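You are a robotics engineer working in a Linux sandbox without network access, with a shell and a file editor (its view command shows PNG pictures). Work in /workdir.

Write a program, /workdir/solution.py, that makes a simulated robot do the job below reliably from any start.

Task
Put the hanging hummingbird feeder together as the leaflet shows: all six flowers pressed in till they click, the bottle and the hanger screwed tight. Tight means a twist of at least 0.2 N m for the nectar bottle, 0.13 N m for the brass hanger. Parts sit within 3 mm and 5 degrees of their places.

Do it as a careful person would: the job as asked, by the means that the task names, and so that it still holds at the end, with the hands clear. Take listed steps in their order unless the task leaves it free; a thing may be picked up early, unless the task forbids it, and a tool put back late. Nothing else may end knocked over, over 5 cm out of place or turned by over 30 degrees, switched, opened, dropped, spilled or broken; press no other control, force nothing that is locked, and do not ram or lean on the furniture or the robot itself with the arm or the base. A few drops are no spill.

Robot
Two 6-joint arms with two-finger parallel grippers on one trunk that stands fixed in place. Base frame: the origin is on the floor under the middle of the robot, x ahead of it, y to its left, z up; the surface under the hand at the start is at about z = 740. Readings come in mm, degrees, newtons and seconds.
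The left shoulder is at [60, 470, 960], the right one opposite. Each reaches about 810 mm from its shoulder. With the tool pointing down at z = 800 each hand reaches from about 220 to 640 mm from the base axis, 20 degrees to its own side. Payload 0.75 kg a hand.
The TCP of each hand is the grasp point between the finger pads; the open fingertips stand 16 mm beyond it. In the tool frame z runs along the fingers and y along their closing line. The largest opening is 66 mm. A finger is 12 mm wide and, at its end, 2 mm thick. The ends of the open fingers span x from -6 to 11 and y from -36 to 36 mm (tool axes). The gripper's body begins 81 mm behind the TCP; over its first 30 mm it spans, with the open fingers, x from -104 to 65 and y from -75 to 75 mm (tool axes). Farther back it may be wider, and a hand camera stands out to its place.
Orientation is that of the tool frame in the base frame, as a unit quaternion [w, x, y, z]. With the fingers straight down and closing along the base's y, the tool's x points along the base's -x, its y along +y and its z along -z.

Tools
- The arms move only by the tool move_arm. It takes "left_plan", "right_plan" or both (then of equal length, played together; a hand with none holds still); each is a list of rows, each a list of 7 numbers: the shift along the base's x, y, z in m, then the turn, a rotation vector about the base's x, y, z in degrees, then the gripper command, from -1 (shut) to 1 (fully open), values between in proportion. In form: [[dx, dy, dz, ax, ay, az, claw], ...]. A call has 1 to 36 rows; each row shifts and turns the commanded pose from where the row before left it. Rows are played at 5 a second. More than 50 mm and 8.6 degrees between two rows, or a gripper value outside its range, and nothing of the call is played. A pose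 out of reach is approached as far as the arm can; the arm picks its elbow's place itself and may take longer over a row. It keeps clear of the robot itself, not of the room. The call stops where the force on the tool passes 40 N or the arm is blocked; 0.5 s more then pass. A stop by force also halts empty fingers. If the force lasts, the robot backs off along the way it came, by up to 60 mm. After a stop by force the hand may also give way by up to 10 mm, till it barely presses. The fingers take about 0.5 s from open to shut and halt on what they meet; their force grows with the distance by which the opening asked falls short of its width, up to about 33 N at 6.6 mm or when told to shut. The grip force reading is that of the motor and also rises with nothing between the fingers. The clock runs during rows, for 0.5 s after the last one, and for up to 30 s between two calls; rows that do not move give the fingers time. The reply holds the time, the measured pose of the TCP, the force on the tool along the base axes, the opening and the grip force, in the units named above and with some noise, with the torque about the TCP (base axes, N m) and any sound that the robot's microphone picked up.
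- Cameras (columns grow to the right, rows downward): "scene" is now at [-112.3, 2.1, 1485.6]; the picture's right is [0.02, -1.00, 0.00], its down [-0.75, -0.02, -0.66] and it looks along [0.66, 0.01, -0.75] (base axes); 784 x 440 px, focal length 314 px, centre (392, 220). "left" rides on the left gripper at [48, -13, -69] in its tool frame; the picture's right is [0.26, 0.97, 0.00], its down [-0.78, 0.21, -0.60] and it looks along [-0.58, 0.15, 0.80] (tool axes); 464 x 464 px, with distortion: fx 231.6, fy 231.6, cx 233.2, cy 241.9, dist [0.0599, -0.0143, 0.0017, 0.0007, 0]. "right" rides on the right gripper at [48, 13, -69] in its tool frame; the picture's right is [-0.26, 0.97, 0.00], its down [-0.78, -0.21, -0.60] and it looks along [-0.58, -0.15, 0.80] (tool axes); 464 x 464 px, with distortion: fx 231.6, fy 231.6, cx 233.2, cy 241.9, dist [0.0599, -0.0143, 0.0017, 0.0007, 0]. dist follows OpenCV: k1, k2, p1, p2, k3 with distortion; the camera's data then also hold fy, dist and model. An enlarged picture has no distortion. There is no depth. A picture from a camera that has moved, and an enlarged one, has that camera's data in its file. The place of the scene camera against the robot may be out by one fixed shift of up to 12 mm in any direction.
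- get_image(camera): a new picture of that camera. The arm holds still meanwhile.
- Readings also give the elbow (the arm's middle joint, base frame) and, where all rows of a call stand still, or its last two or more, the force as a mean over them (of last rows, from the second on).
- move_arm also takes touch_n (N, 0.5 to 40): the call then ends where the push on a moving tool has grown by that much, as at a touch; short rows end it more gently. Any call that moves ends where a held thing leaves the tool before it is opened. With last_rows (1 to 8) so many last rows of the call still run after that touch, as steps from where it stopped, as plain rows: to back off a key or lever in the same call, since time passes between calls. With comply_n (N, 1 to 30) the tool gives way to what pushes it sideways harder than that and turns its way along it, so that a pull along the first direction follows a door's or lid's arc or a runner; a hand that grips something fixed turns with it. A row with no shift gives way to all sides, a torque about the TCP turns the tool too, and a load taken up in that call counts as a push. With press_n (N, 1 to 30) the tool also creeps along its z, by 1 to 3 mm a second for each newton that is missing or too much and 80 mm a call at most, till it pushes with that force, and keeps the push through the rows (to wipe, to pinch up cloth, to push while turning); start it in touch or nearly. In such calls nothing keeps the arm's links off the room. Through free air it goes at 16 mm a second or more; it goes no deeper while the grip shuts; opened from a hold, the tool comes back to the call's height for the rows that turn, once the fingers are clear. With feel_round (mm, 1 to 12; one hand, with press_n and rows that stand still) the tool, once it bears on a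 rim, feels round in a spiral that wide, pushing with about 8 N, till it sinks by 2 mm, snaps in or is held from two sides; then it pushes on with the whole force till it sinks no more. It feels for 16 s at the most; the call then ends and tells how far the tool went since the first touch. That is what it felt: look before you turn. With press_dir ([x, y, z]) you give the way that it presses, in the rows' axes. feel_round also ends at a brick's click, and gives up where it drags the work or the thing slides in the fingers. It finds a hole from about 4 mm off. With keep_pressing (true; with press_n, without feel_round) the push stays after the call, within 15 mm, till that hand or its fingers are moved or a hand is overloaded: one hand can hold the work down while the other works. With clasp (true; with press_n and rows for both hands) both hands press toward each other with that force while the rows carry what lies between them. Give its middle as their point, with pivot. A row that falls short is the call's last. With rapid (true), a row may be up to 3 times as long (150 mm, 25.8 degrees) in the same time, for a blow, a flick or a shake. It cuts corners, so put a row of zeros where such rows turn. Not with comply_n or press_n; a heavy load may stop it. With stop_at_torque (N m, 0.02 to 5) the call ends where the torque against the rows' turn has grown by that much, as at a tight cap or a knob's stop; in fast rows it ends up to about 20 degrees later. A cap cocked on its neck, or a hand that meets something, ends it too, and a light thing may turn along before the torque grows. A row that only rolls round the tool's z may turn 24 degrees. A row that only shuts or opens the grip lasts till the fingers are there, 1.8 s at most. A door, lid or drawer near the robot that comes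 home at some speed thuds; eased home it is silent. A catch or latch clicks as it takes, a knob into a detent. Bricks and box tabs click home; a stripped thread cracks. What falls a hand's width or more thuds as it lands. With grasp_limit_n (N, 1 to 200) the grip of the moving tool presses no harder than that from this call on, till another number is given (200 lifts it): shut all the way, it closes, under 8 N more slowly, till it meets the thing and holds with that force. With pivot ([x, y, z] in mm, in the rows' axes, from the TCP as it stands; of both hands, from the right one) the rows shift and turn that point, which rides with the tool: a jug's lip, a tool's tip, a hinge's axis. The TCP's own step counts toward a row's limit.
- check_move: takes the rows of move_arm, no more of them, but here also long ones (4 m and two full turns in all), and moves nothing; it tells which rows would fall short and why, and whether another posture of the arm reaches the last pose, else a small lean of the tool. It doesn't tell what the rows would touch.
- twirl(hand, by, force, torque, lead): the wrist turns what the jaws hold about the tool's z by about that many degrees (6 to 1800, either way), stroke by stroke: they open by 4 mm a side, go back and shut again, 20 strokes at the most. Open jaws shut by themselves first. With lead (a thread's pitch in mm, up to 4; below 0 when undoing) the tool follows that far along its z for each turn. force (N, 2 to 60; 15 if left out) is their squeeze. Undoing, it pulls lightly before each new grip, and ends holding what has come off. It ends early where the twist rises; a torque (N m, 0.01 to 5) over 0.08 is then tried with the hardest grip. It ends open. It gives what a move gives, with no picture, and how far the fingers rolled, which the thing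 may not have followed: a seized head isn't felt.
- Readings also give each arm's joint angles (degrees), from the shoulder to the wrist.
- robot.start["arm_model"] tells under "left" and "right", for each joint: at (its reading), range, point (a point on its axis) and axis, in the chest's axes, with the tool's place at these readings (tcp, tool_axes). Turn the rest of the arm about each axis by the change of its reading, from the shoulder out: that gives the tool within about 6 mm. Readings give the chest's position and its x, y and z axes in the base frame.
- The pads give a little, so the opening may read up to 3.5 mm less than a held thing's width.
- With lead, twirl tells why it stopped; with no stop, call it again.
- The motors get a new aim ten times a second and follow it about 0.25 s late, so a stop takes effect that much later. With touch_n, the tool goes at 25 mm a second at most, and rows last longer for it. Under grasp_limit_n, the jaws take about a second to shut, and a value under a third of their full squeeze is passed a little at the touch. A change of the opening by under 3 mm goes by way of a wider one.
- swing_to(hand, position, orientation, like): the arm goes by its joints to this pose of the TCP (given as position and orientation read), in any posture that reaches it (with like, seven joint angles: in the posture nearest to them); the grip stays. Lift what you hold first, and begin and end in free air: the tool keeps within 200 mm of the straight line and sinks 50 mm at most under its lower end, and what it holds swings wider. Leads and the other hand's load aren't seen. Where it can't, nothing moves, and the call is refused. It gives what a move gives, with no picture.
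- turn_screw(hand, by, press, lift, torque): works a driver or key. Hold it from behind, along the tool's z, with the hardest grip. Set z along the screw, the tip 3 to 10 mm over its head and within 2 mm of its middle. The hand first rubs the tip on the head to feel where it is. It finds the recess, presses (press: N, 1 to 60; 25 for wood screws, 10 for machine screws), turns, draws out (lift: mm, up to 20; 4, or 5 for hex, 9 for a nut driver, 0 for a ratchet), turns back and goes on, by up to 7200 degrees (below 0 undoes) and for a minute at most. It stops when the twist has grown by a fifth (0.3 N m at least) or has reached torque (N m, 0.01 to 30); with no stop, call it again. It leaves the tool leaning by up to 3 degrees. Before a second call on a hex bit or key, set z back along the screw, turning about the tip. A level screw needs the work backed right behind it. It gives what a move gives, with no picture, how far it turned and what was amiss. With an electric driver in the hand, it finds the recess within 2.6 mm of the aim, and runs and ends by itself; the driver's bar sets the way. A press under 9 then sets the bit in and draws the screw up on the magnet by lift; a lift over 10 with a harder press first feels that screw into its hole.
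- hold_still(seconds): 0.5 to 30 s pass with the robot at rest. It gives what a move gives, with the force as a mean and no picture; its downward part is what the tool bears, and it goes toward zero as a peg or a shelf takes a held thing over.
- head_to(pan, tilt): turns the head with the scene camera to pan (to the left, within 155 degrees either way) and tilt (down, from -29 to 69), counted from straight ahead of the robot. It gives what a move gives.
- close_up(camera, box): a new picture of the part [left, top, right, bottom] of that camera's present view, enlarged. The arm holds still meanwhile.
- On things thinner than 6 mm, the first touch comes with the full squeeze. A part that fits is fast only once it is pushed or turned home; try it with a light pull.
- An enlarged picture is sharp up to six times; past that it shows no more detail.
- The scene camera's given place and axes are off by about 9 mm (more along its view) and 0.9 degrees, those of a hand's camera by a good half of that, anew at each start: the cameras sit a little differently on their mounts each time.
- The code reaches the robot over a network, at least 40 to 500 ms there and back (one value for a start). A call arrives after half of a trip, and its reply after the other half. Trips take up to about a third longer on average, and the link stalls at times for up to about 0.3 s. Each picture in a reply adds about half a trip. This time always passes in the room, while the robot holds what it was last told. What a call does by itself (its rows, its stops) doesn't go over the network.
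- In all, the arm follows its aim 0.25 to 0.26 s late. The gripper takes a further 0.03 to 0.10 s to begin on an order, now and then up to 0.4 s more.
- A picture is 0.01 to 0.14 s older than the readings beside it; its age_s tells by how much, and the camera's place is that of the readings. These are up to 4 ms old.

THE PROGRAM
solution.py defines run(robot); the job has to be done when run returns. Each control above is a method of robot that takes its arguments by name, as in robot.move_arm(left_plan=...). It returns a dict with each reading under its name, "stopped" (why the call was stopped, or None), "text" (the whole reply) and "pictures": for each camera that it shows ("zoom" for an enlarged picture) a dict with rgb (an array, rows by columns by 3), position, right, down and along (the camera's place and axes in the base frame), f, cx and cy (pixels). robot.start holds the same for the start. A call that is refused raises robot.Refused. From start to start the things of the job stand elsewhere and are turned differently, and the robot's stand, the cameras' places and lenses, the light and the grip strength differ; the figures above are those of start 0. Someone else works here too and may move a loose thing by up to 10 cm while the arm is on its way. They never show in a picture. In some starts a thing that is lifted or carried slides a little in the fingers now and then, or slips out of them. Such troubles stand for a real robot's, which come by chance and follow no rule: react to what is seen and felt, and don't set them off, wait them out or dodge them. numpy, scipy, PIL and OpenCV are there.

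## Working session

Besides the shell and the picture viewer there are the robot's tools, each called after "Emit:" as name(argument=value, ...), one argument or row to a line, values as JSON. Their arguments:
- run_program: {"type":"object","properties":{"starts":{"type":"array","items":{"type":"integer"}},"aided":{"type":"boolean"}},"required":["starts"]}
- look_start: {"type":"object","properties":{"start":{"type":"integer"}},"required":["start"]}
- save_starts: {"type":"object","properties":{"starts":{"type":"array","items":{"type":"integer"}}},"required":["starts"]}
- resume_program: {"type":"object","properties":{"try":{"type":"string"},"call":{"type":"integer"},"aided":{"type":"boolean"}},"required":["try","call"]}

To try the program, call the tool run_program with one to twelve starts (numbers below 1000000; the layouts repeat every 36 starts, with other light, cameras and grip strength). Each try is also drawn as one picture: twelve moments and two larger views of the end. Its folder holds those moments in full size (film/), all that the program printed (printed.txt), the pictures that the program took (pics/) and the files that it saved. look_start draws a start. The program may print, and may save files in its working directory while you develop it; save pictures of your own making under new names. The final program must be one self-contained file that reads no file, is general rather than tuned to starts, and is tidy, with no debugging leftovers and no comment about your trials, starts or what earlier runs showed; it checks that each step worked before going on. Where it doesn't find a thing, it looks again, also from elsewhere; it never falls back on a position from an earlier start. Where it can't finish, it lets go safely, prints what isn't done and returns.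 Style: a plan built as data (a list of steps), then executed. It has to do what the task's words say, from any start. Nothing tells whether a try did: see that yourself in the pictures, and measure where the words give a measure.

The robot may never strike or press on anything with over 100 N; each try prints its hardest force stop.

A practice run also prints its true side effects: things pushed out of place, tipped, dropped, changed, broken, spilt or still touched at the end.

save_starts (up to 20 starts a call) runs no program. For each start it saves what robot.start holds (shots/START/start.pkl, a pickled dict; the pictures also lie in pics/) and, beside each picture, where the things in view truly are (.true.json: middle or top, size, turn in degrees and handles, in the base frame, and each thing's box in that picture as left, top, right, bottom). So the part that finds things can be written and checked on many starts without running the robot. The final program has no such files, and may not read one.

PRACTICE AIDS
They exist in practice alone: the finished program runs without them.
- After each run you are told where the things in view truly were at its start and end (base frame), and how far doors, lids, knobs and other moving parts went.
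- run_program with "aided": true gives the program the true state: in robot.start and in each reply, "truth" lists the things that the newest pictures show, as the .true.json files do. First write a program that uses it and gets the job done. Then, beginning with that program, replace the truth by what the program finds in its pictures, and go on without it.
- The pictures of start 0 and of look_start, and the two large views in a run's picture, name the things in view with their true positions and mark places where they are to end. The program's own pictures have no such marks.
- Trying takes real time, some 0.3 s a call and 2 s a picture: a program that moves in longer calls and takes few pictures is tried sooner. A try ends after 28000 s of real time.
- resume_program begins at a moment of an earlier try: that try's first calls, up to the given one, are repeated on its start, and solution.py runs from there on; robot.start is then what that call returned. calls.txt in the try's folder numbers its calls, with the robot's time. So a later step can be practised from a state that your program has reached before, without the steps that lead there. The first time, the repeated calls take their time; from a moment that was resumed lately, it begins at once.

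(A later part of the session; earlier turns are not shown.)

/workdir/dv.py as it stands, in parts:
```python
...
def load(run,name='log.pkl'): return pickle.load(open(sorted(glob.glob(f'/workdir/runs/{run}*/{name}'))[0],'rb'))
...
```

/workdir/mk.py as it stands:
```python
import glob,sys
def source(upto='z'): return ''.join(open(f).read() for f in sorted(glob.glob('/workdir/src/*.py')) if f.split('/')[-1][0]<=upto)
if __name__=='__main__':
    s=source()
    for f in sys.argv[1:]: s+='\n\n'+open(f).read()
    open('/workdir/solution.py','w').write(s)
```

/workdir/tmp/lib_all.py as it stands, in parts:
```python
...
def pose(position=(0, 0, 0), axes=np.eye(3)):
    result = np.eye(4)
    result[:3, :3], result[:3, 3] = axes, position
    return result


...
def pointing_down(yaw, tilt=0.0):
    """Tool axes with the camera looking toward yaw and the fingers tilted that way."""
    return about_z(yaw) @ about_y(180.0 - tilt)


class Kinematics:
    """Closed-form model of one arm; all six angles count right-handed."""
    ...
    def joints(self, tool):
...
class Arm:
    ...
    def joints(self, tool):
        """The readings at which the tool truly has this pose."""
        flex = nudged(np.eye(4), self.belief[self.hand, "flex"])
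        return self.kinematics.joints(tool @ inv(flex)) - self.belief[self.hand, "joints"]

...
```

```bash
cd /workdir; cat lk.py | head -30; ls runs/036_start51/film; grep -n '#29[5-9]\|#30[0-9]' runs/036_start51/trace.txt | cut -c1-400 | tail -8; grep -v '^$' runs/036_start51/printed.txt | head; sed -n 290,310p runs/036_start51/calls.txt; sed -n '/^class Kinematics/,$p' src/a_geom.py
```

```text
import sys,cv2,glob,numpy as np
# lk.py RUN:n,n,.. ...  -> tmp/m.png ; a trailing z crops the middle
ims=[]
for a in sys.argv[1:]:
    r,ns=a.split(':'); r=r.replace('_','_start')
    for n in ns.split(','):
        z=n.endswith('z'); n=int(n.rstrip('z'))
        f=min(glob.glob(f'runs/{r}/look*.jpg'),key=lambda f:abs(int(f[-8:-4])-n)); im=cv2.imread(f); h,w=im.shape[:2]
        if z: im=im[110:330,135:355].copy(); cv2.putText(im,f[-8:-4],(2,12),0,.4,(255,255,255),1)
        ims.append(cv2.resize(im,(400,400),interpolation=cv2.INTER_AREA if not z else cv2.INTER_CUBIC) if w<500 else cv2.resize(im[60:800,300:1800],(800,400),interpolation=cv2.INTER_AREA))
rows=[[]]
for im in ims:
    if sum(i.shape[1] for i in rows[-1])+im.shape[1]>1600: rows.append([])
    rows[-1].append(im)
W=max(sum(i.shape[1] for i in r) for r in rows)
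cv2.imwrite('tmp/m.png',np.vstack([np.pad(np.hstack(r),((0,0),(0,W-sum(i.shape[1] for i in r)),(0,0))) for r in rows]))
00_0s.png
01_43s.png
02_90s.png
03_125s.png
04_186s.png
05_238s.png
06_322s.png
07_412s.png
08_584s.png
09_688s.png
10_811s.png
11_866s.png
500:    #301 move_ l rows 2  tcp [576.5,212.0,908.4] F [1.0,-0.0,1.0] T 0.05 open 66.0 
501:    #302 move_ l rows 6  tcp [555.4,223.6,913.5] F [0.0,-0.0,-2.0] T -0.05 open 66.0 
502:    #303 move_ l rows 2  tcp [555.4,223.5,914.3] F [1.0,-1.0,-1.0] T -0.05 open 66.0 
503:    #304 move_ r rows 2  tcp [271.4,-537.1,1101.0] F [0.0,-0.0,0.0] T -0.02 open 66.0 
506:    #305 move_ l rows 22  tcp [536.1,543.2,1162.8] F [-3.0,-0.0,-2.0] T -0.01 open 66.0 stopped in row 22: the arm was blocked
510:    #306 move_ l rows 2  tcp [536.1,543.2,1162.7] F [-2.0,-0.0,-2.0] T 0.02 open 66.0 
511:    #307 move_ r rows 2  tcp [271.4,-537.1,1100.9] F [-0.0,1.0,-0.0] T 0.01 open 66.0 
514:    #308 move_ l rows 17  tcp [536.2,543.3,1162.5] F [-2.0,0.0,-2.0] T 0.00 open 66.0 left hand out of reach, approached as far as the arm can: row 2 (row 2: joint 3, 5 at its end (1 is at the shoulder); short by 11.0 mm and 1.0 degrees)
flower onto cover: the flower is not where it was
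bottle onto basin: the left arm was stopped: stopped in row 4 (left hand): the arm was blocked; the commanded pose is now the measured one
bottle onto basin: the left arm was stopped: stopped in row 22 (left hand): the arm was blocked; the commanded pose is now the measured one
bottle onto basin: the fingers missed the bottle
bottle onto basin: the fingers missed the bottle
bottle onto basin: the fingers missed the bottle
bottle onto basin: the fingers missed the bottle
bottle onto basin: the bottle is out of reach
bottle onto basin: the bottle is out of reach
290 630.6 s move_arm
291 632.0 s move_arm
292 633.5 s move_arm
293 634.9 s move_arm
294 635.0 s get_image
295 642.1 s move_arm
296 642.2 s get_image
297 644.4 s move_arm
298 645.8 s move_arm
299 647.1 s move_arm
300 649.0 s move_arm
301 650.0 s move_arm
302 651.8 s move_arm
303 652.9 s move_arm
304 653.9 s move_arm
305 659.4 s move_arm
306 660.4 s move_arm
307 661.4 s move_arm
308 662.4 s move_arm
309 663.4 s head_to
310 663.5 s get_image
class Kinematics:
    """Closed-form model of one arm; all six angles count right-handed."""

    LIMITS = np.array([[-174, 174], [-99, 70], [17, 172], [-174, 174], [8, 126], [-175, 175]])

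    def __init__(self, model, chest):
        points = np.array(model["point"], float)
        self.shoulder = points[1] + chest
        upper = points[3] - points[1]
        self.upper = norm(upper)
        self.fore = norm(points[5] - points[3])
        self.hand = norm(np.array(model["tcp"]) - points[5])
        self.kink = angle_between(upper, UP) - model["at"][1]

    def links(self, q):
        """Where the shoulder, the elbow and the wrist are."""
        upper, fore = (about_z(q[0]) @ about_y(q[1] + bend)[:, 2] for bend in (self.kink, q[2]))
        return np.cumsum([self.shoulder, upper * self.upper, fore * self.fore], axis=0)

    def tool(self, q):
        axes = about_z(q[0]) @ about_y(q[1] + q[2]) @ about_z(q[3]) @ about_y(q[4]) @ about_z(q[5])
        return pose(self.links(q)[2] + axes[:, 2] * self.hand, axes)

    def joints(self, tool):
        wrist = tool[:3, 3] - tool[:3, 2] * self.hand - self.shoulder
        cosine = (wrist @ wrist - self.upper ** 2 - self.fore ** 2) / (2 * self.upper * self.fore)
        bend = np.arccos(np.clip(cosine, -1, 1))
        lean = np.arctan2(norm(wrist[:2]), wrist[2]) - np.arctan2(
            self.fore * np.sin(bend), self.upper + self.fore * cosine)
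        bend, lean, waist = np.degrees(bend), np.degrees(lean), heading(wrist)
        m = (about_z(waist) @ about_y(lean + bend)).T @ tool[:3, :3]
        return np.array([waist, lean - self.kink, bend + self.kink, heading(m[:, 2]),
                         np.degrees(np.arccos(np.clip(m[2, 2], -1, 1))),
                         heading([-m[2, 0], m[2, 1]])])

    def limited(self, q):
        return np.clip(q, self.LIMITS[:, 0] + 0.5, self.LIMITS[:, 1] - 0.5)

    def slack(self, q):
        """Degrees left to the nearest joint limit; below zero the pose is out of reach."""
        return float(np.min([q - self.LIMITS[:, 0], self.LIMITS[:, 1] - q]))
```

View /workdir/runs/036_start51/film.png

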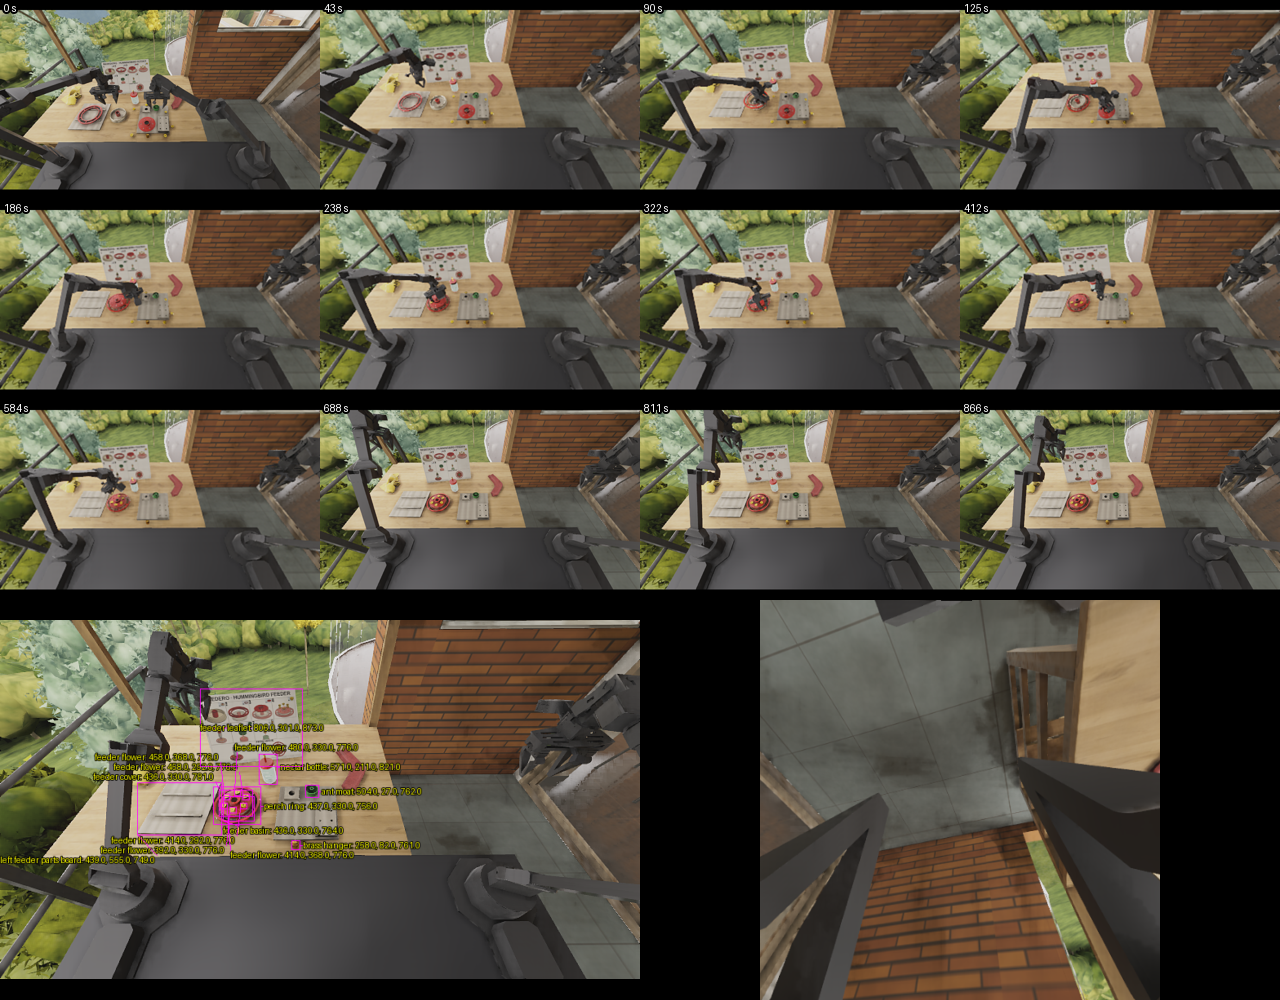

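```bash
cd /workdir; cat > tmp/k.py <<'E'
import pickle,numpy as np
from dv import *
s=pickle.load(open('shots/3/start.pkl','rb'))
m=s['arm_model']['left']
for k in m: print(k,m[k])
print(s['left_joint angles'])
K=Kinematics(m,np.array(s['chest position']))
print(K.upper,K.fore,K.hand,K.kink)
for p in ([575,212.4,940.8],[576.1,212.2,908.6],[555.4,223.6,913.5]):
    print(np.round(K.joints(pose(p,pointing_down(0))),1))
E
PYTHONPATH=. python3 tmp/k.py; cat dv.py; cat src/h_plan.py
```

```text
import mk,pickle,glob,os,sys
from montage import montage
open('/workdir/tmp/lib_all.py','w').write(mk.source())
sys.path.insert(0,'/workdir/tmp')
from lib_all import *
np.set_printoptions(precision=2,suppress=True,linewidth=200)
def load(run,name='log.pkl'): return pickle.load(open(sorted(glob.glob(f'/workdir/runs/{run}*/{name}'))[0],'rb'))
def overlay(v,items,crop=None,size=464):
    im=np.clip(v.rgb,0,255).astype(np.uint8)[:,:,::-1].copy(); o=np.zeros(2); k=1
    if crop is not None:
        uv=v.project(apply(crop[1],crop[0].hull)); c=(uv.min(0)+uv.max(0))/2; r=max((uv.max(0)-uv.min(0)).max()*.65,10); o=c-r; k=size/(2*r)
        im=cv2.warpAffine(im,np.array([[k,0,-o[0]*k],[0,k,-o[1]*k]]),(size,size),flags=cv2.INTER_CUBIC)
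    for sh,fr in items:
        P,n,s=v.outline(sh,fr)
        for u in (v.project(apply(fr,P))-o)*k: cv2.circle(im,tuple(np.round(u*16).astype(int)),14,(255,0,0),-1,cv2.LINE_AA,4)
    return im
def log_of(run,s): return pickle.load(open(f'/workdir/runs/{run}_start{s}/log.pkl','rb'))['log']
def mosaic009(s):
    Z=[r['pictures']['zoom'] for n,k,r in log_of('009',s) if n=='close_up']
    return dict(Z[0],rgb=np.hstack([np.vstack([Z[2*i]['rgb'],Z[2*i+1]['rgb']]) for i in range(3)]))


# ------------------------------------------------------------------ planning

class Trouble(Exception):
    """A step did not go as it should; it may be tried again after a new look."""


@functools.cache
def gripper_points(opening):
    """Points on the skin of the hand in the tool frame, and the berth that each should be given."""
    fingers = [(x, side * (opening / 2 + y), 16 - back)
               for back in (0, 4, 8, 12, 17, 23, 30, 38, 47, 57, 68, 80) for side in (-1, 1)
               for x in np.linspace(max(-2.2 - 0.36 * back, -28), min(7.6 + 0.21 * back, 28), 4)
               for y in np.linspace(0, min(2.3 + 0.42 * back, 36), 3)]
    camera = [(x, y, z) for x, z in ((38, -76), (47, -69), (56, -63), (65, -75), (65, -95)) for y in range(-28, 29, 14)]
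    rail = grid(np.linspace(-38, 38, 5), np.linspace(-75, 75, 11), (-81, -115)).reshape(-1, 3)
    bracket = grid(np.linspace(-104, -50, 4), np.linspace(-36, 36, 5), (-81, -115, -150)).reshape(-1, 3)
    wrist = grid((-45, 0, 45), (-45, 0, 45), (-150, -185, -220)).reshape(-1, 3)
    points = np.r_[fingers, camera, rail, bracket, wrist]
    return points, np.clip((-points[:, 2] - 20) / 10, 0, 5)


def grasp_frame(kind, spin, slant, side=1):
    """The tool in a part's frame, the fingers slanted against its axis."""
    radius, height = kind.grip
    height -= kind.sag * abs(np.sin(np.radians(slant)))
    bite = kind.bite + 3 * abs(np.sin(np.radians(slant)))
    tip = FINGERTIP * (not kind.screwed, 1, 1)
    return pose(axes=about_z(spin)) @ pose((0, side * radius, height), about_y(180 - slant)) @ pose(UP * bite - tip)


class Grasp(NamedTuple):
    cost: float
    arm: Arm
    frame: np.ndarray
    spin: float
    slant: float
    side: int
    opening: float
    sunk: float = 0.0  # how far the fingertips have to go into a hole


class Goal(NamedTuple):
    """Where a part is to go at any turn about its axis, the slant allowed, and a cost of the tool's pose."""
    frame: np.ndarray
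    slant: float
    liking: Callable = lambda arm, tool: 0.0

    def frames(self, height=4.0):
        return [self.frame @ pose(UP * height, about_z(angle)) for angle in range(0, 360, 15)]


class Move(NamedTuple):
    """A grasp of a part, and where it is to be set down unless it can go straight to its goal."""
    cost: float
    part: Part = None
    grasp: Grasp = None
    stop: np.ndarray = None


NO_MOVE = Move(np.inf)


class Planner:
    """Chooses grasps, places and paths that are in reach and clear of everything known."""

    TILTS = (0, 12, -12, 24, -24, 34, -34, 39, -39, 44, -44, 49, -49, 54, 60, 70, 80, 90)

    def __init__(self, world):
        self.world, self.site, self.fitter, self.ignored = world, None, None, None

    # clearance

    def obstacles(self, but=None):
        return [(part.shape, inv(part.frame())) for part in self.world.parts
                if part is not but and part is not self.ignored and not isinstance(part.root(), Arm)]

    def gaps(self, points, berth, obstacles):
        """The least distance of these points from each thing nearby."""
        gaps = [(points[:, 2] - berth).min() - TABLE, (self.world.wall_distance(points) - berth).min()]
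        low = points[:, 2] - berth < TABLE + 125
        if low.any():
            gaps += [(slab.distance(points[low]) - berth[low]).min() for slab in [ROBOT_DECK, *self.world.slabs]]
        for shape, into in obstacles:
            local = apply(into, points)
            near = ((local - shape.middle) ** 2).sum(1) < (shape.extent + berth + 30) ** 2
            if near.any():
                gaps.append((shape.distance(local[near]) - berth[near]).min())
        return np.array(gaps)

    def arm_gaps(self, arm, tool, opening, obstacles):
        points, berth = gripper_points(round(opening))
        shoulder, elbow, wrist = arm.kinematics.links(arm.kinematics.joints(tool))
        links = np.r_[np.linspace(shoulder, elbow, 8)[4:], np.linspace(elbow, wrist, 8)[1:]]
        return self.gaps(np.r_[apply(tool, points), links], np.r_[berth, [38] * len(links)], obstacles)

    def strain(self, arm, tool, kind):
        """The cost of a posture; infinite out of reach. The shoulder lifts a heavy part only with the wrist near."""
        slack = min(arm.slack(tool), arm.slack(shifted(tool, 25 * UP)) + 2)
        if slack < 0.5:
            return np.inf
        slant = angle_between(tool[:3, 2], -UP)
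        q = arm.kinematics.joints(tool)
        shoulder, _, wrist = arm.kinematics.links(q)
        stretch = kind.heavy * max(0.0, norm((wrist - shoulder)[:2]) - 480)
        return max(0.0, 20 - slack) + 15 * max(0.0, 6 - slack) + 0.3 * slant + 0.02 * abs(q[5]) + 0.8 * stretch

    def crowding(self, arm, tool, opening, obstacles):
        """The cost of the things close to a pose of the hand; infinite if it would touch."""
        gaps = self.arm_gaps(arm, tool, opening, obstacles)
        return np.inf if gaps.min() < 0.3 else 0.5 * (np.clip(7 - gaps, 0, 7) ** 2).sum()

    # grasps

    def grasps(self, part):
        """The best way to take a part where it lies, for each arm and slant."""
        kind, frame, obstacles = part.kind, part.frame(), self.obstacles()
        up, tilt, solid = frame[2, :3], tilt_of(frame), not kind.grip[0]
        if 15 < tilt < 165:
            spins = [(heading(-way * up) + roll, way * tilt) for way in (1, -1) for roll in (0, 14, -14, 28, -28)]
        else:
            spins = [(spin, 0 if tilt < 90 else 180) for spin in np.arange(0, 360, 12)]
        hull = apply(frame, part.shape.hull)
        rim, grasps = float(self.world.floor(part.middle()[None], 14)[0]), []
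        in_hole = any((hole.aside(hull) < 3).all() for hole in self.world.holes)
        for arm, lean, side in itertools.product(self.world.arms.values(), self.TILTS, (1,) if solid else (1, -1)):
            options, best = [], {}
            raises = kind.bite * np.array([0, 0.8, 1.6])[:1 + solid * ((abs(lean) > 30) + (abs(lean) > 40))]
            for (spin, slope), higher in itertools.product(spins, raises):
                slant = wrap(slope + lean)
                grasp = grasp_frame(kind, spin, slant, side)
                tip = apply(frame @ grasp, FINGER_EDGE[:3] * (1, 0, 1))[:, 2].min()
                lack = max(higher, hull[:, 2].min() + 2.5 - tip) * solid
                grasp, sunk = shifted(grasp, up * lack), max(0.0, rim + 1 - tip - lack) * in_hole
                options.append((self.strain(arm, frame @ grasp, kind) + 3 * lack + 5 * sunk, spin, slant, grasp, sunk))
            options.sort(key=lambda option: option[0])
            for (strain, spin, slant, grasp, sunk), gap in itertools.product(options, (6, 3.5)):
                cost, opening = strain + 3 * (6 - gap), min(WIDE_OPEN, kind.width + 2 * gap)
                limit, tool = best[slant].cost if slant in best else np.inf, shifted(frame @ grasp, UP * sunk)
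                if cost < limit and (cost := cost + self.crowding(arm, tool, opening, obstacles)) < limit:
                    best[slant] = Grasp(cost, arm, grasp, spin, slant, side, opening, sunk)
            grasps += best.values()
        return sorted(grasps, key=lambda grasp: grasp.cost)

    def placing(self, part, arm, grasp, frames, liking=lambda arm, tool: 0.0, limit=np.inf):
        """The cheapest of these poses of a held part, as (cost, pose); grasp is the tool in its frame."""
        obstacles, best = self.obstacles(part), (np.inf, None)
        options = [(self.strain(arm, frame @ grasp, part.kind) + liking(arm, frame @ grasp), frame) for frame in frames]
        for strain, frame in sorted(options, key=lambda option: option[0]):
            if strain < limit:
                cost = strain + self.crowding(arm, frame @ grasp, min(WIDE_OPEN, part.kind.width + 8), obstacles)
                if cost < limit:
                    best, limit = (cost, frame), cost
        return best

    def direct(self, part, grasps, goal):
        """The best grasp that serves both to pick the part and to bring it to its goal."""
        best = NO_MOVE
        for grasp in grasps:
            cost = grasp.cost + 0.5 * abs(grasp.slant)
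            if abs(grasp.slant) <= goal.slant and cost < best.cost:
                cost += self.placing(part, grasp.arm, grasp.frame, goal.frames(), goal.liking)[0]
                best = Move(cost, part, grasp) if cost < best.cost else best
        return best

    # places on the table

    def room_at(self, spots, part, radius, ignore=()):
        """How much room is left round a circle at each of these spots."""
        room = np.full(len(spots), np.inf)
        for slab in self.world.slabs:
            rise = slab.top[2, 3] - spots[:, 2]
            span = radius if rise.max() > 10 else min(radius, part.shape.radius + 14)
            room = np.minimum(room, np.where(rise > 1, slab.aside(spots) - span + 6, np.inf))
        for other in self.world.parts:
            if other is not part and other not in ignore and not isinstance(other.root(), Arm):
                reach = other.shape.radius if tilt_of(other.frame()) < 15 else other.shape.extent
                room = np.minimum(room, norm(spots[:, :2] - other.middle()[:2], axis=1) - reach - radius)
        return room

    def free_spots(self, part, radius, ignore=()):
        """Level places with that much room, each with the room that is left over."""
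        spots, foot = MAP[::4, ::4].reshape(-1, 3).copy(), part.shape.radius + 8
        spots[:, 2] = self.world.floor(spots)
        level = (self.world.floor(spots, foot) == self.world.floor(spots, -foot)) & (spots[:, 2] < TABLE + 10)
        room = np.minimum(self.room_at(spots, part, radius, ignore), self.world.room[::4, ::4].ravel() - radius)
        return spots[level & (room > 0)], room[level & (room > 0)]

    def can_be_stood(self, part, frame):
        """Whether the fitting hand could come at a part that lies like this from the side of its top."""
        tool = shifted(frame @ grasp_frame(part.kind, heading(frame[2, :3]), 50 - tilt_of(frame)), 20 * UP)
        return (self.strain(self.fitter, tool, part.kind) < 30
                and self.arm_gaps(self.fitter, tool, WIDE_OPEN, self.obstacles(part)).min() > 8)

    def relay(self, part, grasps, away=None):
        """A move to a place where the fitting hand can take the part: upright, or else lying so that it can be stood."""
        spots, room = self.free_spots(part, part.shape.radius + 14)
        reach = norm(spots[:, :2] - self.fitter.kinematics.shoulder[:2], axis=1)
        costs = (np.clip(reach - 490, 0, None) * 0.3 + np.clip(reach - 560, 0, None) + np.clip(270 - reach, 0, None)
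                 + 0.4 * np.clip(45 - room, 0, None) + 0.02 * norm(spots - part.middle(), axis=1))
        keep_off = 125 + part.shape.radius + 60 * (part.shape.height > 100)
        for place in [self.site] + [away] * (away is not None):
            costs += 5 * np.clip(keep_off - norm(spots[:, :2] - place[:2], axis=1), 0, None)
        best, tilt = NO_MOVE, tilt_of(part.frame())
        leans = [(lean, 2 * lean) for lean in (0, 12, 24) if lean <= part.kind.rights]
        leans += [(90, 150)] * (tilt > 150) + [(tilt, 100 + tilt)] * (tilt > 30)
        for (lean, extra), grasp in itertools.product(leans, grasps):
            lean *= np.sign(grasp.slant)
            slope = abs(grasp.slant - lean)
            if slope > (50 if part.shape.height < 100 else 90):
                continue
            span = norm(spots[:, :2] - grasp.arm.kinematics.shoulder[:2], axis=1)
            within = np.flatnonzero(span < 580 + 200 * np.sin(np.radians(slope)))
            for index in within[np.argsort(costs[within])][:48:4]:
                cost = grasp.cost + extra + costs[index]
                if cost + 0.3 * slope < best.cost:
                    rest = self.world.lowered(part.shape, pose(spots[index], about_y(lean) @ about_z(-grasp.spin)))
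                    frames = [pose(rest[:3, 3], about_z(yaw) @ rest[:3, :3]) for yaw in range(0, 360, 15)]
                    if abs(lean) > 30:
                        frames = [frame for frame in frames[::2] if self.can_be_stood(part, frame)]
                    more, frame = self.placing(part, grasp.arm, grasp.frame, frames, limit=best.cost - cost)
                    best = Move(cost + more, part, grasp, frame) if more < np.inf else best
        return best

    def move_toward(self, part, goal):
        """The next move that brings a part to its goal or nearer to it."""
        grasps = self.grasps(part)
        move = self.direct(part, grasps, goal)
        upright = self.placing(part, self.fitter, grasp_frame(part.kind, 0, 0), goal.frames(), goal.liking)[0]
        if move.cost > upright + 70:
            relay = self.relay(part, grasps)
            if relay.cost + upright + 70 < move.cost:
                before, after = (norm(at[:2, 3] - self.fitter.kinematics.shoulder[:2]) for at in (part.frame(), relay.stop))
                return relay if after < max(575, before - 40) or tilt_of(part.frame()) > 15 else move
        return move

    def unblock(self, part, goal):
        """A move of the loose part that stands in the way of this one."""
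        others = [other for other in self.world.parts if other is not part and not other.fitted]
        for other in sorted(others, key=lambda other: norm(other.middle() - part.middle()) - 2 * other.shape.extent):
            self.ignored = other
            freed = self.move_toward(part, goal).part
            self.ignored = None
            if freed and (move := self.relay(other, self.grasps(other), part.middle())).part:
                return move
        return NO_MOVE

    def in_the_way(self, part, sites):
        """Whether a small part would be under the ring at these sites, or too near it to be taken."""
        hull = apply(part.frame(), part.shape.hull[::5])
        return norm(sites[:, None, :2] - hull[:, :2], axis=2).min(1) < 97 + 30 * (tilt_of(part.frame()) > 60)

    def choose_site(self, basin):
        """The place for the feeder, with room for the ring, and the hand that will fit the parts."""
        small = [part for part in self.world.parts if part.shape.radius < 30]
        spots, room = self.free_spots(basin, 100, small)
        here = basin.frame()[None, :3, 3]
        spots, room = np.r_[here, spots], np.r_[self.room_at(here, basin, 94, small), room]
        costs = 0.3 * np.clip(30 - room, 0, None) + 0.1 * norm(spots - here, axis=1)
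        costs[0] += -25 + 40 * max(0.0, -room[0]) + 200 * (tilt_of(basin.frame()) > 3)
        for part in small:
            costs += 60 * self.in_the_way(part, spots)
        costs += np.clip(170 - self.world.wall_distance(spots), 0, None)
        options = []
        for arm in self.world.arms.values():
            reach = norm(spots[:, :2] - arm.kinematics.shoulder[:2], axis=1)
            total = costs + np.clip(reach - 490, 0, None) * 0.6 + np.clip(reach - 535, 0, None) * 5
            total += np.clip(260 - reach, 0, None) + 0.4 * sum(
                max(0.0, norm((part.middle() - arm.kinematics.shoulder)[:2]) - 700)
                for part in self.world.parts if part.shape.radius > 60)
            options.append((total.min(), arm, spots[total.argmin()]))
        _, self.fitter, self.site = min(options, key=lambda option: option[0])

    # views and paths

    def viewpoint(self, part, used):
        """An arm and a pose of its tool from which a part shows from the side, along none of the used lines of sight."""
        middle, axis, obstacles, best = part.middle(), part.frame()[:3, 2], self.obstacles(part), (np.inf, None, None)
        for arm, bearing, distance in itertools.product(self.world.arms.values(), range(0, 360, 20), (270, 350)):
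            sight, axes = about_z(bearing) @ (0.85, 0, -0.53), pointing_down(bearing)
            tool = pose(middle - distance * sight - axes @ arm.camera()[:3, 3], axes)
            cost = self.strain(arm, tool, part.kind) + 60 * abs(sight @ axis) + 0.1 * distance
            cost += 0.04 * norm((tool - arm.tool())[:3, 3]) + 80 * sum(sight @ other > 0.75 for other in used)
            if cost < best[0] and self.arm_gaps(arm, tool, WIDE_OPEN, obstacles).min() > 20:
                ray = middle - np.outer(np.arange(24, distance, 10), sight)
                cost += 10 * max(0.0, -self.gaps(ray, np.full(len(ray), 13), obstacles).min())
                best = (cost, arm, tool) if cost < best[0] else best
        return best[1:]

    def route(self, arm, goal, berth=22.0):
        """Joint readings for a way up, across and down to a pose, no higher than need be."""
        start, obstacles = arm.tool(), self.obstacles()
        cargo = [apply(inv(start) @ part.frame(), part.shape.hull) for part in self.world.parts if part.root() is arm]
        best = (-np.inf, None)
        for first, last in sorted(itertools.product(range(0, 281, 35), repeat=2), key=sum):
            ends = [shifted(start, UP * first), shifted(goal, UP * last)]
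            if any(rise and end[2, 3] > 1130 for rise, end in zip((first, last), ends)):
                continue
            up = arm.line(start, ends[0], 25) if first else [arm.q]
            over = arm.kinematics.limited(arm.joints(ends[1]))
            across, least = arm.arc(up[-1], over), np.inf
            for q in across[:-1]:
                tool = arm.tool(q)
                gaps = [self.arm_gaps(arm, tool, max(arm.opening, arm.claw), obstacles)]
                gaps += [self.gaps(apply(tool, hull), np.zeros(len(hull)), obstacles) for hull in cargo]
                least = min(least, np.concatenate(gaps).min())
                if least <= best[0]:
                    break
            if least > best[0]:
                best = (least + 1, up + across + (arm.line(ends[1], goal, 25) if last else []))
            if least > berth:
                break
        return best[1]Traceback (most recent call last):
  File "/workdir/tmp/k.py", line 2, in <module>
    from dv import *
  File "/workdir/dv.py", line 2, in <module>
    from montage import montage
  File "/workdir/montage.py", line 1, in <module>
    import sys, cv2, numpy as np
ModuleNotFoundError: No module named 'cv2'
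```

```bash
cd /workdir; echo $PYTHONPATH; PYTHONPATH=.:$PYTHONPATH python3 tmp/k.py
```

```text
at [26.22, 3.04, 0.0, 95.3, -0.07, 82.42, 26.1]
range [[-175.0, 175.0], [-104.0, 70.0], [0.0, 0.0], [2.0, 178.0], [-175.0, 175.0], [-105.0, 126.0], [-175.0, 175.0]]
point [[60.0, 470.0, -48.0], [60.0, 470.0, 0.0], [60.0, 470.0, 0.0], [127.6, 436.7, 296.4], [305.1, 349.3, 267.4], [393.9, 305.5, 252.9], [392.7, 306.3, 148.1]]
axis [[0.0, 0.0, -1.0], [0.4418, 0.8971, 0.0], [0.0, 0.0, 0.0], [0.4418, 0.8971, 0.0], [-0.8876, 0.4372, 0.1452], [0.442, 0.897, 0.0012], [0.0115, -0.007, 0.9999]]
slides [False, False, False, False, False, False, False]
tcp [391.7, 306.9, 53.1]
tool_axes [[-0.9999, 0.0015, 0.0107], [0.0016, 1.0, 0.007], [-0.0107, 0.007, -0.9999]]
[26.2, 3.0, 0.0, 95.3, -0.1, 82.4, 26.1]
305.8293805375801 300.03563121736056 199.8170162924069 11.224673108673542
[-26.6  56.2  21.6   0.  102.2 -26.6]
[-26.5  53.9  32.4   0.   93.8 -26.5]
[-26.4  44.8  48.5   0.   86.7 -26.4]
```

```bash
cd /workdir; cat src/g_world.py
```

```text
# ----------------------------------------------------------------- the table

class Slab(NamedTuple):
    """A raised flat on the table: the pose of its top, its half sizes and its corner radius."""
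    top: np.ndarray
    half: tuple
    rounding: float = 0.0

    def aside(self, points):
        beyond = abs(apply(inv(self.top), points)[..., :2]) - self.half
        return norm(np.maximum(beyond, 0), axis=-1) + np.minimum(beyond.max(-1), 0) - self.rounding

    def distance(self, points):
        gaps = np.stack([self.aside(points), points[..., 2] - self.top[2, 3]], -1)
        return norm(np.maximum(gaps, 0), axis=-1) + np.minimum(gaps.max(-1), 0)


BOARD = ((0, 0, 9), (130, 120))
BLOCKS = [((-58, -75, 21), (64, 41)), ((77, 62, 25), (31, 31))]
BARS = [((52, 0, 19), (7, 100)), ((-52, 0, 19), (7, 100))]
BLOCK_HOLES = np.array([(x, y, 21) for x in (-104, -58, -12) for y in (-97, -53)] + [(77, 62, 25)], float)
ROBOT_DECK = Slab(pose((0, 0, 835)), (195, 700))
CELL = 3.0
MAP = grid(*(np.arange(low, high, CELL) for low, high in WORKSPACE.T + [(0, 70), (0, 0)]), [TABLE])[:, :, 0]


def squared(frame, rest):
    """The frame with its axis set plumb, if that of the pose at rest is."""
    if 1 < tilt_of(rest) < 179:
        return frame
    return pose(frame[:3, 3], swing(frame[:3, 2], rest[:3, 2]) @ frame[:3, :3])


class World:
    """What the cameras have shown of the table and the parts on it."""

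    ZOOM = 4

    def __init__(self, robot):
        self.robot, self.belief = robot, Belief()
        self.arms = {hand: Arm(robot, hand, self.belief) for hand in HANDS}
        self.parts, self.boards, self.slabs, self.holes, self.refuted, self.gains = [], [], [], [], [], {}
        self.room, self.leeway = np.zeros(MAP.shape[:2]), np.full(MAP.shape[:2], 200.0)
        self.belief.fade("scene", 0.0, variance(8.0, 0.7))

    # cameras

    def eye(self, view):
        """The true pose of the camera that has just taken this picture."""
        if view.camera == "scene":
            return nudged(view.reported, self.belief["scene"])
        arm = self.arms[view.camera]
        return arm.tool(view.q) @ arm.camera()

    def eye_blocks(self, view):
        return ["scene"] if view.camera == "scene" else [(view.camera, "mount"), *self.arms[view.camera].blocks()]

    def develop(self, picture, camera):
        """A view with its white balance taken from the wood, and the fingers masked."""
        view = View(picture, camera, self.gains.get(camera, 1.0))
        arm = self.arms.get(camera)
        if arm:
            arm.q = view.q = arm.kinematics.joints(view.reported @ inv(arm.mount))
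            view.block_fingers(inv(arm.camera()), arm.opening)
        if camera not in self.gains:
            rgb, shown = self.overhead(view, 0)
            rgb = rgb[shown & (rgb.max(2) > 70)]
            warmth = rgb[:, 0] / (rgb[:, 2] + 1)
            wood = rgb[(warmth > np.percentile(warmth, 45)) & (warmth < np.percentile(warmth, 80))]
            self.gains[camera] = WOOD / np.median(wood, axis=0)
            view.rgb *= np.float32(self.gains[camera])
        return view

    def hand_view(self, arm):
        return self.develop(self.robot.get_image(camera=arm.hand)["pictures"][arm.hand], arm.hand)

    def piece(self, camera, corner, size):
        box = [*map(float, corner), *map(float, corner + size)]
        return self.robot.close_up(camera=camera, box=box)["pictures"]["zoom"]

    def enlarged(self, view, part):
        """A closer view of what lies round a part."""
        size = view.size // self.ZOOM
        corner = np.clip(view.project(apply(inv(self.eye(view)), part.middle())) - size / 2, 0, view.size - size)
        return self.develop(self.piece(view.camera, corner.round(), size), view.camera)

    def scene_view(self):
        """The whole table, pieced together from enlarged pictures."""
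        whole = View(self.robot.get_image(camera="scene")["pictures"]["scene"], "scene")
        corners = np.r_[grid(*WORKSPACE.T, [TABLE]).reshape(-1, 3), [[700, 0, TABLE + 170]]]
        pixels = whole.project(apply(inv(self.eye(whole)), corners))
        tile = whole.size // self.ZOOM
        counts = np.minimum(np.ceil(np.ptp(pixels, axis=0) / tile), self.ZOOM).astype(int)
        first = np.clip((pixels.min(0) + pixels.max(0) - counts * tile) // 2, 0, whole.size - counts * tile)
        tiles = [[self.piece("scene", corner, tile) for corner in column]
                 for column in first + grid(*map(range, counts)) * tile]
        rgb = np.hstack([np.vstack([piece["rgb"] for piece in column]) for column in tiles])
        return self.develop(dict(tiles[0][0], rgb=rgb), "scene")

    def overhead(self, view, height):
        """The picture as seen from straight above, true at a height over the table."""
        points = apply(inv(self.eye(view)), MAP + UP * height)
        pixels = view.project(points)
        return view.sample(pixels), view.shows(pixels) & (points[..., 2] > 50)

    def find_fingers(self, arm, view):
        fit = view.find_fingers(inv(arm.camera()), arm.opening)
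        return fit.support > 0.6 and self.belief.learn_fit(
            [(arm.hand, "mount")], lambda: inv(arm.camera()), fit, np.zeros(3), variance(0.25, 0.2))

    # boards and free room

    def find_boards(self, view):
        rgb, shown = self.overhead(view, BOARD[0][2])
        coloured = np.max([likeness(rgb, colour) for colour in (RED, GREEN, YELLOW)], axis=0) > 0
        grey = np.clip((rgb[..., 2] / (rgb.max(2) + 1) - 0.74) / 0.08, -1, 1) * (shown & ~coloured)
        grey = np.pad(np.where(rgb.max(2) < 60, 0, grey), 30).astype(np.float32)
        patch = grid(*[np.arange(-64, 65) * CELL] * 2, [0])[:, :, 0]
        yaws, scores = np.arange(-90, 90, 1.5), []
        for yaw in yaws:
            aside = Slab(pose(axes=about_z(yaw)), BOARD[1]).aside(patch)
            template = np.select([aside < -15, aside < 0, aside < 12], [0.3, 1, -1], 0)
            scores.append(cv2.matchTemplate(grey, (template / abs(template).sum()).astype(np.float32), cv2.TM_CCORR))
        scores, self.boards = np.array(scores), []
        middles = MAP[34:-34, 34:-34]
        scores[:, middles[..., 0] > 660] = 0
        while scores.max() > 0.4 and len(self.boards) < 2:
            k, i, j = np.unravel_index(scores.argmax(), scores.shape)
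            scores[:, norm(middles - middles[i, j], axis=2) < 220] = 0
            fits = [self.align_board(view, pose(middles[i, j], about_z(yaws[k] + quarter))) for quarter in (0, 90)]
            frames = [self.eye(view) @ fit.frame @ pose(axes=about_z(half))
                      for fit in sorted(fits, key=lambda fit: -fit.seen) for half in (0, 180)]
            holes = [self.dark_holes(view, frame) for frame in frames]
            frame = frames[np.argmax(holes) if max(holes) > 2 else 0]
            self.boards.append((view.reported, inv(self.eye(view)) @ frame, BLOCKS if max(holes) > 2 else BARS))
        self.lay_boards()

    def lay_boards(self):
        """Put the boards where the scene camera, as now calibrated, saw them."""
        self.slabs, self.holes = [], []
        for reported, seen, holders in self.boards:
            eye = nudged(reported, self.belief["scene"])
            ray = eye[:3, :3] @ seen[:3, 3]
            frame = pose(eye[:3, 3] + ray * (TABLE - eye[2, 3]) / ray[2], about_z(heading((eye @ seen)[:3, 0])))
            self.slabs += [Slab(frame @ pose(top), half) for top, half in [BOARD, *holders]]
            if holders == BLOCKS:
                self.holes += [Slab(frame @ pose((x, y, BOARD[0][2])), (0, 0), radius)
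                               for (x, y, _), radius in zip(BLOCK_HOLES, [8] * 6 + [17])]

    def align_board(self, view, board):
        """Pull a board's pose onto the outline of its top."""
        corners = np.array([(1, 1, 1), (-1, 1, 1), (-1, -1, 1), (1, -1, 1), (1, 1, 1)]) * (*BOARD[1], BOARD[0][2])
        points = np.concatenate([np.linspace(a, b, 40)[2:-2] for a, b in itertools.pairwise(corners)])
        tangents = np.repeat(unit(np.diff(corners, axis=0)), 36, axis=0)
        guess = inv(self.eye(view)) @ board
        sides = np.tile([WHITE, NOTHING], (len(points), 1))
        return view.align(lambda at: (points, view.normals(at, points, tangents), sides),
                          lambda change: nudged(guess, change), variance((5, 5, 0.01), (0.01, 0.01, 2)),
                          9 * view.scale(guess[:3, 3]), view.scale(guess[:3, 3]))

    def dark_holes(self, view, board):
        """How many round dark spots lie where a board with this pose has its small holes."""
        near = grid(*[np.arange(-12, 13, 1.5)] * 2, [0]).reshape(-1, 3)
        rim = np.array([about_z(angle)[:, 0] * 7.5 for angle in range(0, 360, 45)])
        light = [view.sample(view.project(apply(inv(self.eye(view)) @ board, BLOCK_HOLES[:6, None] + near + offset)))
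                 .min(2) for offset in [np.zeros(3), *rim]]
        return int(((np.min(light[1:], axis=0) - 1.6 * light[0]).max(1) > 10).sum())

    def not_wood(self, view, height):
        rgb, shown = self.overhead(view, height)
        coloured = np.max([likeness(rgb, colour) for colour in (RED, GREEN, YELLOW, WHITE)], axis=0) > -0.4
        return coloured | (likeness(rgb, DARK) > 0) | ~shown

    def find_room(self, view):
        """How far each place is from the table's edge and from foreign things, and from the tall ones at the back."""
        pixels = view.project(apply(inv(self.eye(view)), MAP))
        known = (view.cast(self.things(view), pixels)[2] >= 0).reshape(MAP.shape[:2])
        for slab in self.slabs:
            known |= slab.aside(MAP) < 10
        foreign = self.not_wood(view, 0) & ~ndimage.binary_dilation(known, iterations=4)
        foreign = ndimage.binary_opening(np.pad(foreign, 3, constant_values=True), iterations=2)
        self.room = CELL * ndimage.distance_transform_edt(~foreign)[3:-3, 3:-3]
        self.room = np.minimum(self.room, WORKSPACE[1, 0] - 60 - MAP[..., 0])
        tall = foreign[3:-3, 3:-3] & (MAP[..., 0] > 600)
        for height in (40, 80, 120, 160):
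            tall &= ndimage.binary_dilation(self.not_wood(view, height), iterations=2)
        labels, _ = ndimage.label(ndimage.binary_opening(tall, iterations=2))
        tall = np.isin(labels, labels[-4]) & (labels > 0)
        tall[-1] = True
        self.leeway = CELL * ndimage.distance_transform_edt(~tall)

    def wall_distance(self, points):
        """How far points are from the tall things at the back, and from the unknown beside the table."""
        cells = np.clip((points[:, :2] - WORKSPACE[0]) // CELL, 0, np.array(MAP.shape[:2]) - 1).astype(int)
        back = np.maximum(self.leeway[cells[:, 0], cells[:, 1]] - 10, points[:, 2] - TABLE - 280)
        return np.min([back, points[:, 1] - SIDES[0], SIDES[1] - points[:, 1]], axis=0)

    def floor(self, points, margin=0.0):
        """The height of what a thing would stand on at these places."""
        slabs = self.slabs + [Slab(part.frame() @ pose(UP * 5), (0, 0), part.shape.radius)
                              for part in self.parts if part.fitted and part.name == "cover"]
        heights = [np.where(slab.aside(points) < margin, slab.top[2, 3], TABLE) for slab in slabs]
        floor = np.max([np.full(points.shape[:-1], TABLE), *heights], axis=0)
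        for hole in self.holes:
            floor[hole.aside(points) < -margin] = hole.top[2, 3]
        return floor

    def lowered(self, shape, frame, along=UP):
        """The frame slid along a direction till the part rests."""
        for _ in range(3):
            hull = apply(frame, shape.hull)
            frame = shifted(frame, along / along[2] * (self.floor(hull) - hull[:, 2]).max())
        return frame

    def rest_doubt(self, shape, frame, aside):
        """The doubt about a part that was lowered; it is larger where it may lean on an edge."""
        hull = apply(frame, shape.hull)
        feet = hull[hull[:, 2] < hull[:, 2].min() + 2]
        if np.ptp([self.floor(feet, -11), self.floor(feet, 11)]) > 1:
            return variance((aside, aside, 5), (5, 5, 30))
        if 10 < tilt_of(frame) < 170:
            spin = np.r_[0, 0, 0, 10 * frame[:3, 2]]
            return variance((aside, aside, 1), (2.5, 2.5, 30)) + np.outer(spin, spin)
        return variance((aside, aside, 0.4), (0.4, 0.4, 30))

    # parts

    def things(self, view, but=None):
        eye = inv(self.eye(view))
        return [(part.shape, eye @ part.frame()) for part in self.parts if part is not but]

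    def take_in(self, view, part, fit):
        middle = apply(fit.frame, part.shape.middle)
        error = 0.2 + 0.3 / view.scale(middle)
        ray = middle @ fit.frame[:3, :3] * error / part.shape.extent
        blur = variance(0.5 * error, np.degrees(error / part.shape.extent) * np.array([1, 1, 2]))
        blur[:3, :3] += np.outer(ray, ray)
        return self.belief.learn_fit(self.eye_blocks(view) + part.blocks(),
                                     lambda: inv(self.eye(view)) @ part.frame(), fit, part.shape.middle, blur)

    def best_fit(self, view, kind, guess, doubt, reach, others):
        """The best of the fits from as many turns about the axis as the doubt calls for."""
        turns = [0.0]
        if kind.period and doubt[5, 5] > 10 ** 2:
            turns = np.arange(0, kind.period, kind.period / 4) - kind.period / 2
        return max((view.refine(kind.shape, guess @ pose(axes=about_z(angle)), doubt, reach, others)
                    for angle in turns), key=lambda fit: fit.support * fit.seen ** 0.3)

    def sight(self, view, part):
        """Correct the belief by the part's outline. True if seen, False if missed, None if out of view."""
        def predict():
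            return inv(self.eye(view)) @ part.frame()

        guess, shape, others = predict(), part.shape, self.things(view, part)
        middle = apply(guess, shape.middle)
        if middle[2] < 25 or shape.extent * view.scale(middle) < 8:
            return None
        shown = len(view.outline(shape, guess, others)[0])
        if shown < 14 or (view.camera == "scene" and isinstance(part.carrier, Arm)):
            return None
        doubt = self.belief.doubt(self.eye_blocks(view) + part.blocks(),
                                  lambda: difference(guess, predict(), shape.middle))
        reach = 2 + 2.5 * np.sqrt(np.trace(doubt[:3, :3]))
        if part.kind.count > 1 and reach > 30:
            return None
        if reach > 5:
            guess, _ = view.match(shape, guess, reach, others)
        reach = min(reach, 2 + shape.extent / 12)
        fit = self.best_fit(view, part.kind, guess, 2 * doubt + variance(1.3, 0.7), reach, others)
        if fit.support > 0.55 and fit.seen > 10 and self.take_in(view, part, fit):
            return True
        return False if shown > 14 + shape.extent / 3 else None

    def observe(self, view):
        """Sight all parts, the large ones first."""
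        seen = {part: self.sight(view, part) for part in sorted(self.parts, key=lambda part: -part.shape.extent)}
        self.lay_boards()
        return seen

    def jolt(self, shift, spin):
        """Allow for the feeder having been pushed about, and its ring and cover turned."""
        for part in self.parts:
            if part.fitted and part.name in ("basin", "ring", "cover"):
                part.loosen(variance((0.1, 0.1, 0), (0, 0, spin)) if part.carrier else variance((shift, shift, 0), 0))

    def seek(self, view, part, spreads):
        """Sight a part that was missed, allowing for more and more movement."""
        before = self.belief.covariance.copy()
        for spread in spreads:
            if part.fitted:
                self.jolt(spread, min(3 * spread, 25))
            elif part.carrier:
                part.loosen(variance(spread, 2.5 * spread))
            else:
                part.loosen(variance((spread, spread, 0.4), (0.5, 0.5, 3 * spread)))
            if self.sight(view, part):
                return True
        self.belief.covariance = before
        return False

    def landmarks(self):
        """The large parts of the feeder, the largest first."""
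        marks = [part for part in self.parts if part.fitted and part.shape.radius > 20]
        return sorted(marks, key=lambda part: -part.shape.extent)

    def review(self, view):
        """Forget the loose parts that are not where they were; true if the feeder, if begun, is found."""
        found = any(self.seek(view, mark, (3, 45)) for mark in self.landmarks())
        self.jolt(1, 20 * found)
        for cover in (mark for mark in self.landmarks() if found and mark.name == "cover"):
            self.turn_to_flowers(view, cover)
        seen = self.observe(view)
        self.parts[:] = [part for part in self.parts if part.fitted or isinstance(part.carrier, Arm)
                         or (seen[part] or self.seek(view, part, (3,))) and self.plausible(view, part)]
        return found or not self.landmarks()

    def plausible(self, view, part):
        """Whether the colours bear a sighting out, and a part on the feeder has not strayed from its seat."""
        _, score = view.match(part.shape, inv(self.eye(view)) @ part.frame(), 2, self.things(view, part))
        return score > 0.35 and not (part.carrier and norm(self.belief[part][:3]) > 12)

    def turn_to_flowers(self, view, cover):
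        """Give the cover the turn at which the flowers in it lie on yellow."""
        petals = [apply(part.local(), (x, y, 17)) for part in self.parts if part.carrier is cover and part.fitted
                  for x, y in ((7, 0), (0, 7), (-7, 0), (0, -7))]
        if petals:
            turns = [pose(axes=about_z(angle)) for angle in range(0, 360, 4)]
            pixels = view.project(np.array([apply(inv(self.eye(view)) @ cover.frame() @ spin, petals) for spin in turns]))
            yellow = ndimage.gaussian_filter1d((likeness(view.sample(pixels), YELLOW) > 0).sum(1) * 1.0, 1, mode="wrap")
            best = yellow.argmax() if yellow.max() > yellow[0] + 2 else 0
            cover.put(cover.frame() @ turns[best], variance((0.4, 0.4, 0.1), (0.05, 0.05, 4)), cover.carrier)

    def candidates(self, view, kind, tilt, seed, reach, but=None):
        """(quality, pose at rest, fit) for a kind of part that lies at one tilt near a pixel."""
        eye, others = self.eye(view), self.things(view, but)
        ray, shape = eye[:3, :3] @ view.rays(seed)[0], kind.shape
        mark = UP * [profile[:, 1].mean() for colour, profile, _ in shape.bodies if colour == kind.colour][-1]
        matches = []
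        for yaw in range(0, 360, 24) if tilt % 180 else np.arange(0, kind.period or 1, 30):
            axes = about_z(yaw) @ turn((tilt, 0, 0))
            frame = self.lowered(shape, pose(eye[:3, 3] + 100 * ray - axes @ mark, axes), ray)
            matches.append(view.match(shape, inv(eye) @ frame, reach, others))
        for frame, score in sorted(matches, key=lambda match: -match[1])[:2 if tilt % 180 else 1]:
            if score > 0.3:
                frame = self.lowered(shape, eye @ frame, eye[:3, :3] @ apply(frame, shape.middle))
                own = np.kron(np.eye(2), frame[:3, :3])
                doubt = own.T @ (self.rest_doubt(shape, frame, 6.0) + variance(1.0, 0.7)) @ own + self.belief.doubt(
                    self.eye_blocks(view), lambda: difference(inv(eye) @ frame, inv(self.eye(view)) @ frame, shape.middle))
                fit = self.best_fit(view, kind, inv(eye) @ frame, doubt, 2 + shape.extent / 10, others)
                yield view.quality(shape, fit, others), frame, fit

    def odds(self, view, kind, tilt, rest, fit):
        """What speaks against a candidate: a rare way to lie, like colours round it, a closer look in vain."""
        refuted = sum(kind is other and abs(tilt_of(place) - tilt) < 20 and norm((place - rest)[:3, 3]) < 15
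                      for other, place in self.refuted)
        return kind.rests[tilt] * 0.7 ** refuted * min(1.0, 1.3 - 2 * view.clutter(kind, fit.frame, self.things(view)))

    def explain(self, view, names, seed, reach):
        """Candidates for a patch: standing parts first, and lying ones unless it is plain already."""
        found = []
        for rank in range(4):
            for name in names:
                for tilt in list(KINDS[name].rests)[rank:rank + 1]:
                    found += [(quality * self.odds(view, KINDS[name], tilt, rest, fit), name, rest, fit)
                              for quality, rest, fit in self.candidates(view, KINDS[name], tilt, seed, reach)]
            if max((quality for quality, *_ in found), default=0) > 0.68:
                break
        return found

    def missing(self):
        return [name for name, kind in KINDS.items() if sum(part.name == name for part in self.parts) < kind.count]

    def patches(self, view, colour, within):
        """Middle (pixel), radius and area (mm) of each unexplained patch of a colour over the table."""
        eye = self.eye(view)
        mask = (likeness(cv2.blur(view.rgb, (3, 3)), colour) > 0.1) & (view.blocked == 0)
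        explained = np.zeros_like(mask)
        if len(rows):
            explained[rows, columns] = view.cast(self.things(view), np.c_[columns, rows])[0] == colour
        mask &= ~ndimage.binary_dilation(explained, iterations=4)
        _, _, boxes, middles = cv2.connectedComponentsWithStats(mask.astype(np.uint8))
        for (_, _, *size, area), seed in zip(boxes[1:], middles[1:]):
            ray = eye[:3, :3] @ view.rays(seed)[0]
            if ray[2] < -0.15:
                places = [eye[:3, 3] + ray * (TABLE + height - eye[2, 3]) / ray[2] for height in (15, 120)]
                scale = view.scale(apply(inv(eye), places[0]))
                if any(within(place) for place in places[:2 if colour == RED else 1]) and area > 25:
                    yield seed, max(size) / 2 / scale, area / scale ** 2

    def detect(self, view, within=lambda place: ((place[:2] > WORKSPACE[0]) & (place[:2] < WORKSPACE[1])).all()):
        """Add the missing parts that this picture shows."""
        for colour in (RED, GREEN, YELLOW):
            added = True
            while added and (names := [name for name in self.missing() if KINDS[name].colour == colour]):
                found, added = [], False
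                for seed, radius, area in self.patches(view, colour, within):
                    likely = [name for name in names
                              if area > 6 * KINDS[name].shape.radius and radius < 4 * KINDS[name].shape.extent]
                    found += self.explain(view, likely, seed, radius + 4)
                for quality, name, frame, fit in sorted(found, key=lambda candidate: -candidate[0]):
                    if quality > 0.28 and name in self.missing():
                        added |= self.adopt(view, name, frame, fit)

    def adopt(self, view, name, rest, fit):
        """Make a part of a fit, unless it lies in one that is known."""
        shape, frame = KINDS[name].shape, self.eye(view) @ fit.frame
        spot = view.project(apply(fit.frame, shape.middle))
        for other in self.parts:
            apart = norm(view.project(apply(inv(self.eye(view)), other.middle())) - spot)
            if other.kind.colour == KINDS[name].colour and apart < 10 * view.scale(fit.frame[:3, 3]):
                return False
            if np.mean(other.shape.distance(apply(inv(other.frame()) @ frame, shape.hull)) < -2) > 0.1:
                return False
        frame = self.lowered(shape, squared(frame, rest), apply(frame, shape.middle) - self.eye(view)[:3, 3])
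        part = Part(name, self.belief, frame, self.rest_doubt(shape, frame, 40.0))
        if not self.take_in(view, part, fit):
            return False
        self.parts.append(part)
        return True

    def reconsider(self, view, part):
        """Try every way in which a part can lie. True if it lies as believed, False if otherwise, None if it is gone."""
        shape, seed = part.shape, view.project(apply(inv(self.eye(view)), part.middle()))
        found = [one for tilt in part.kind.rests for one in self.candidates(view, part.kind, tilt, seed, 18, part)]
        quality, rest, fit = max(found, key=lambda one: one[0] * one[2].support ** 2, default=[0] * 3)
        if quality < 0.33:
            return None
        frame = squared(self.eye(view) @ fit.frame, rest)
        if angle_between(frame[:3, 2], part.frame()[:3, 2]) < 20 and self.seek(view, part, (1, 4)):
            return True
        frame = self.lowered(shape, shifted(frame, part.middle() - apply(frame, shape.middle)))
        part.put(frame, self.rest_doubt(shape, frame, 8.0))
        return False if self.take_in(view, part, fit) else None
```

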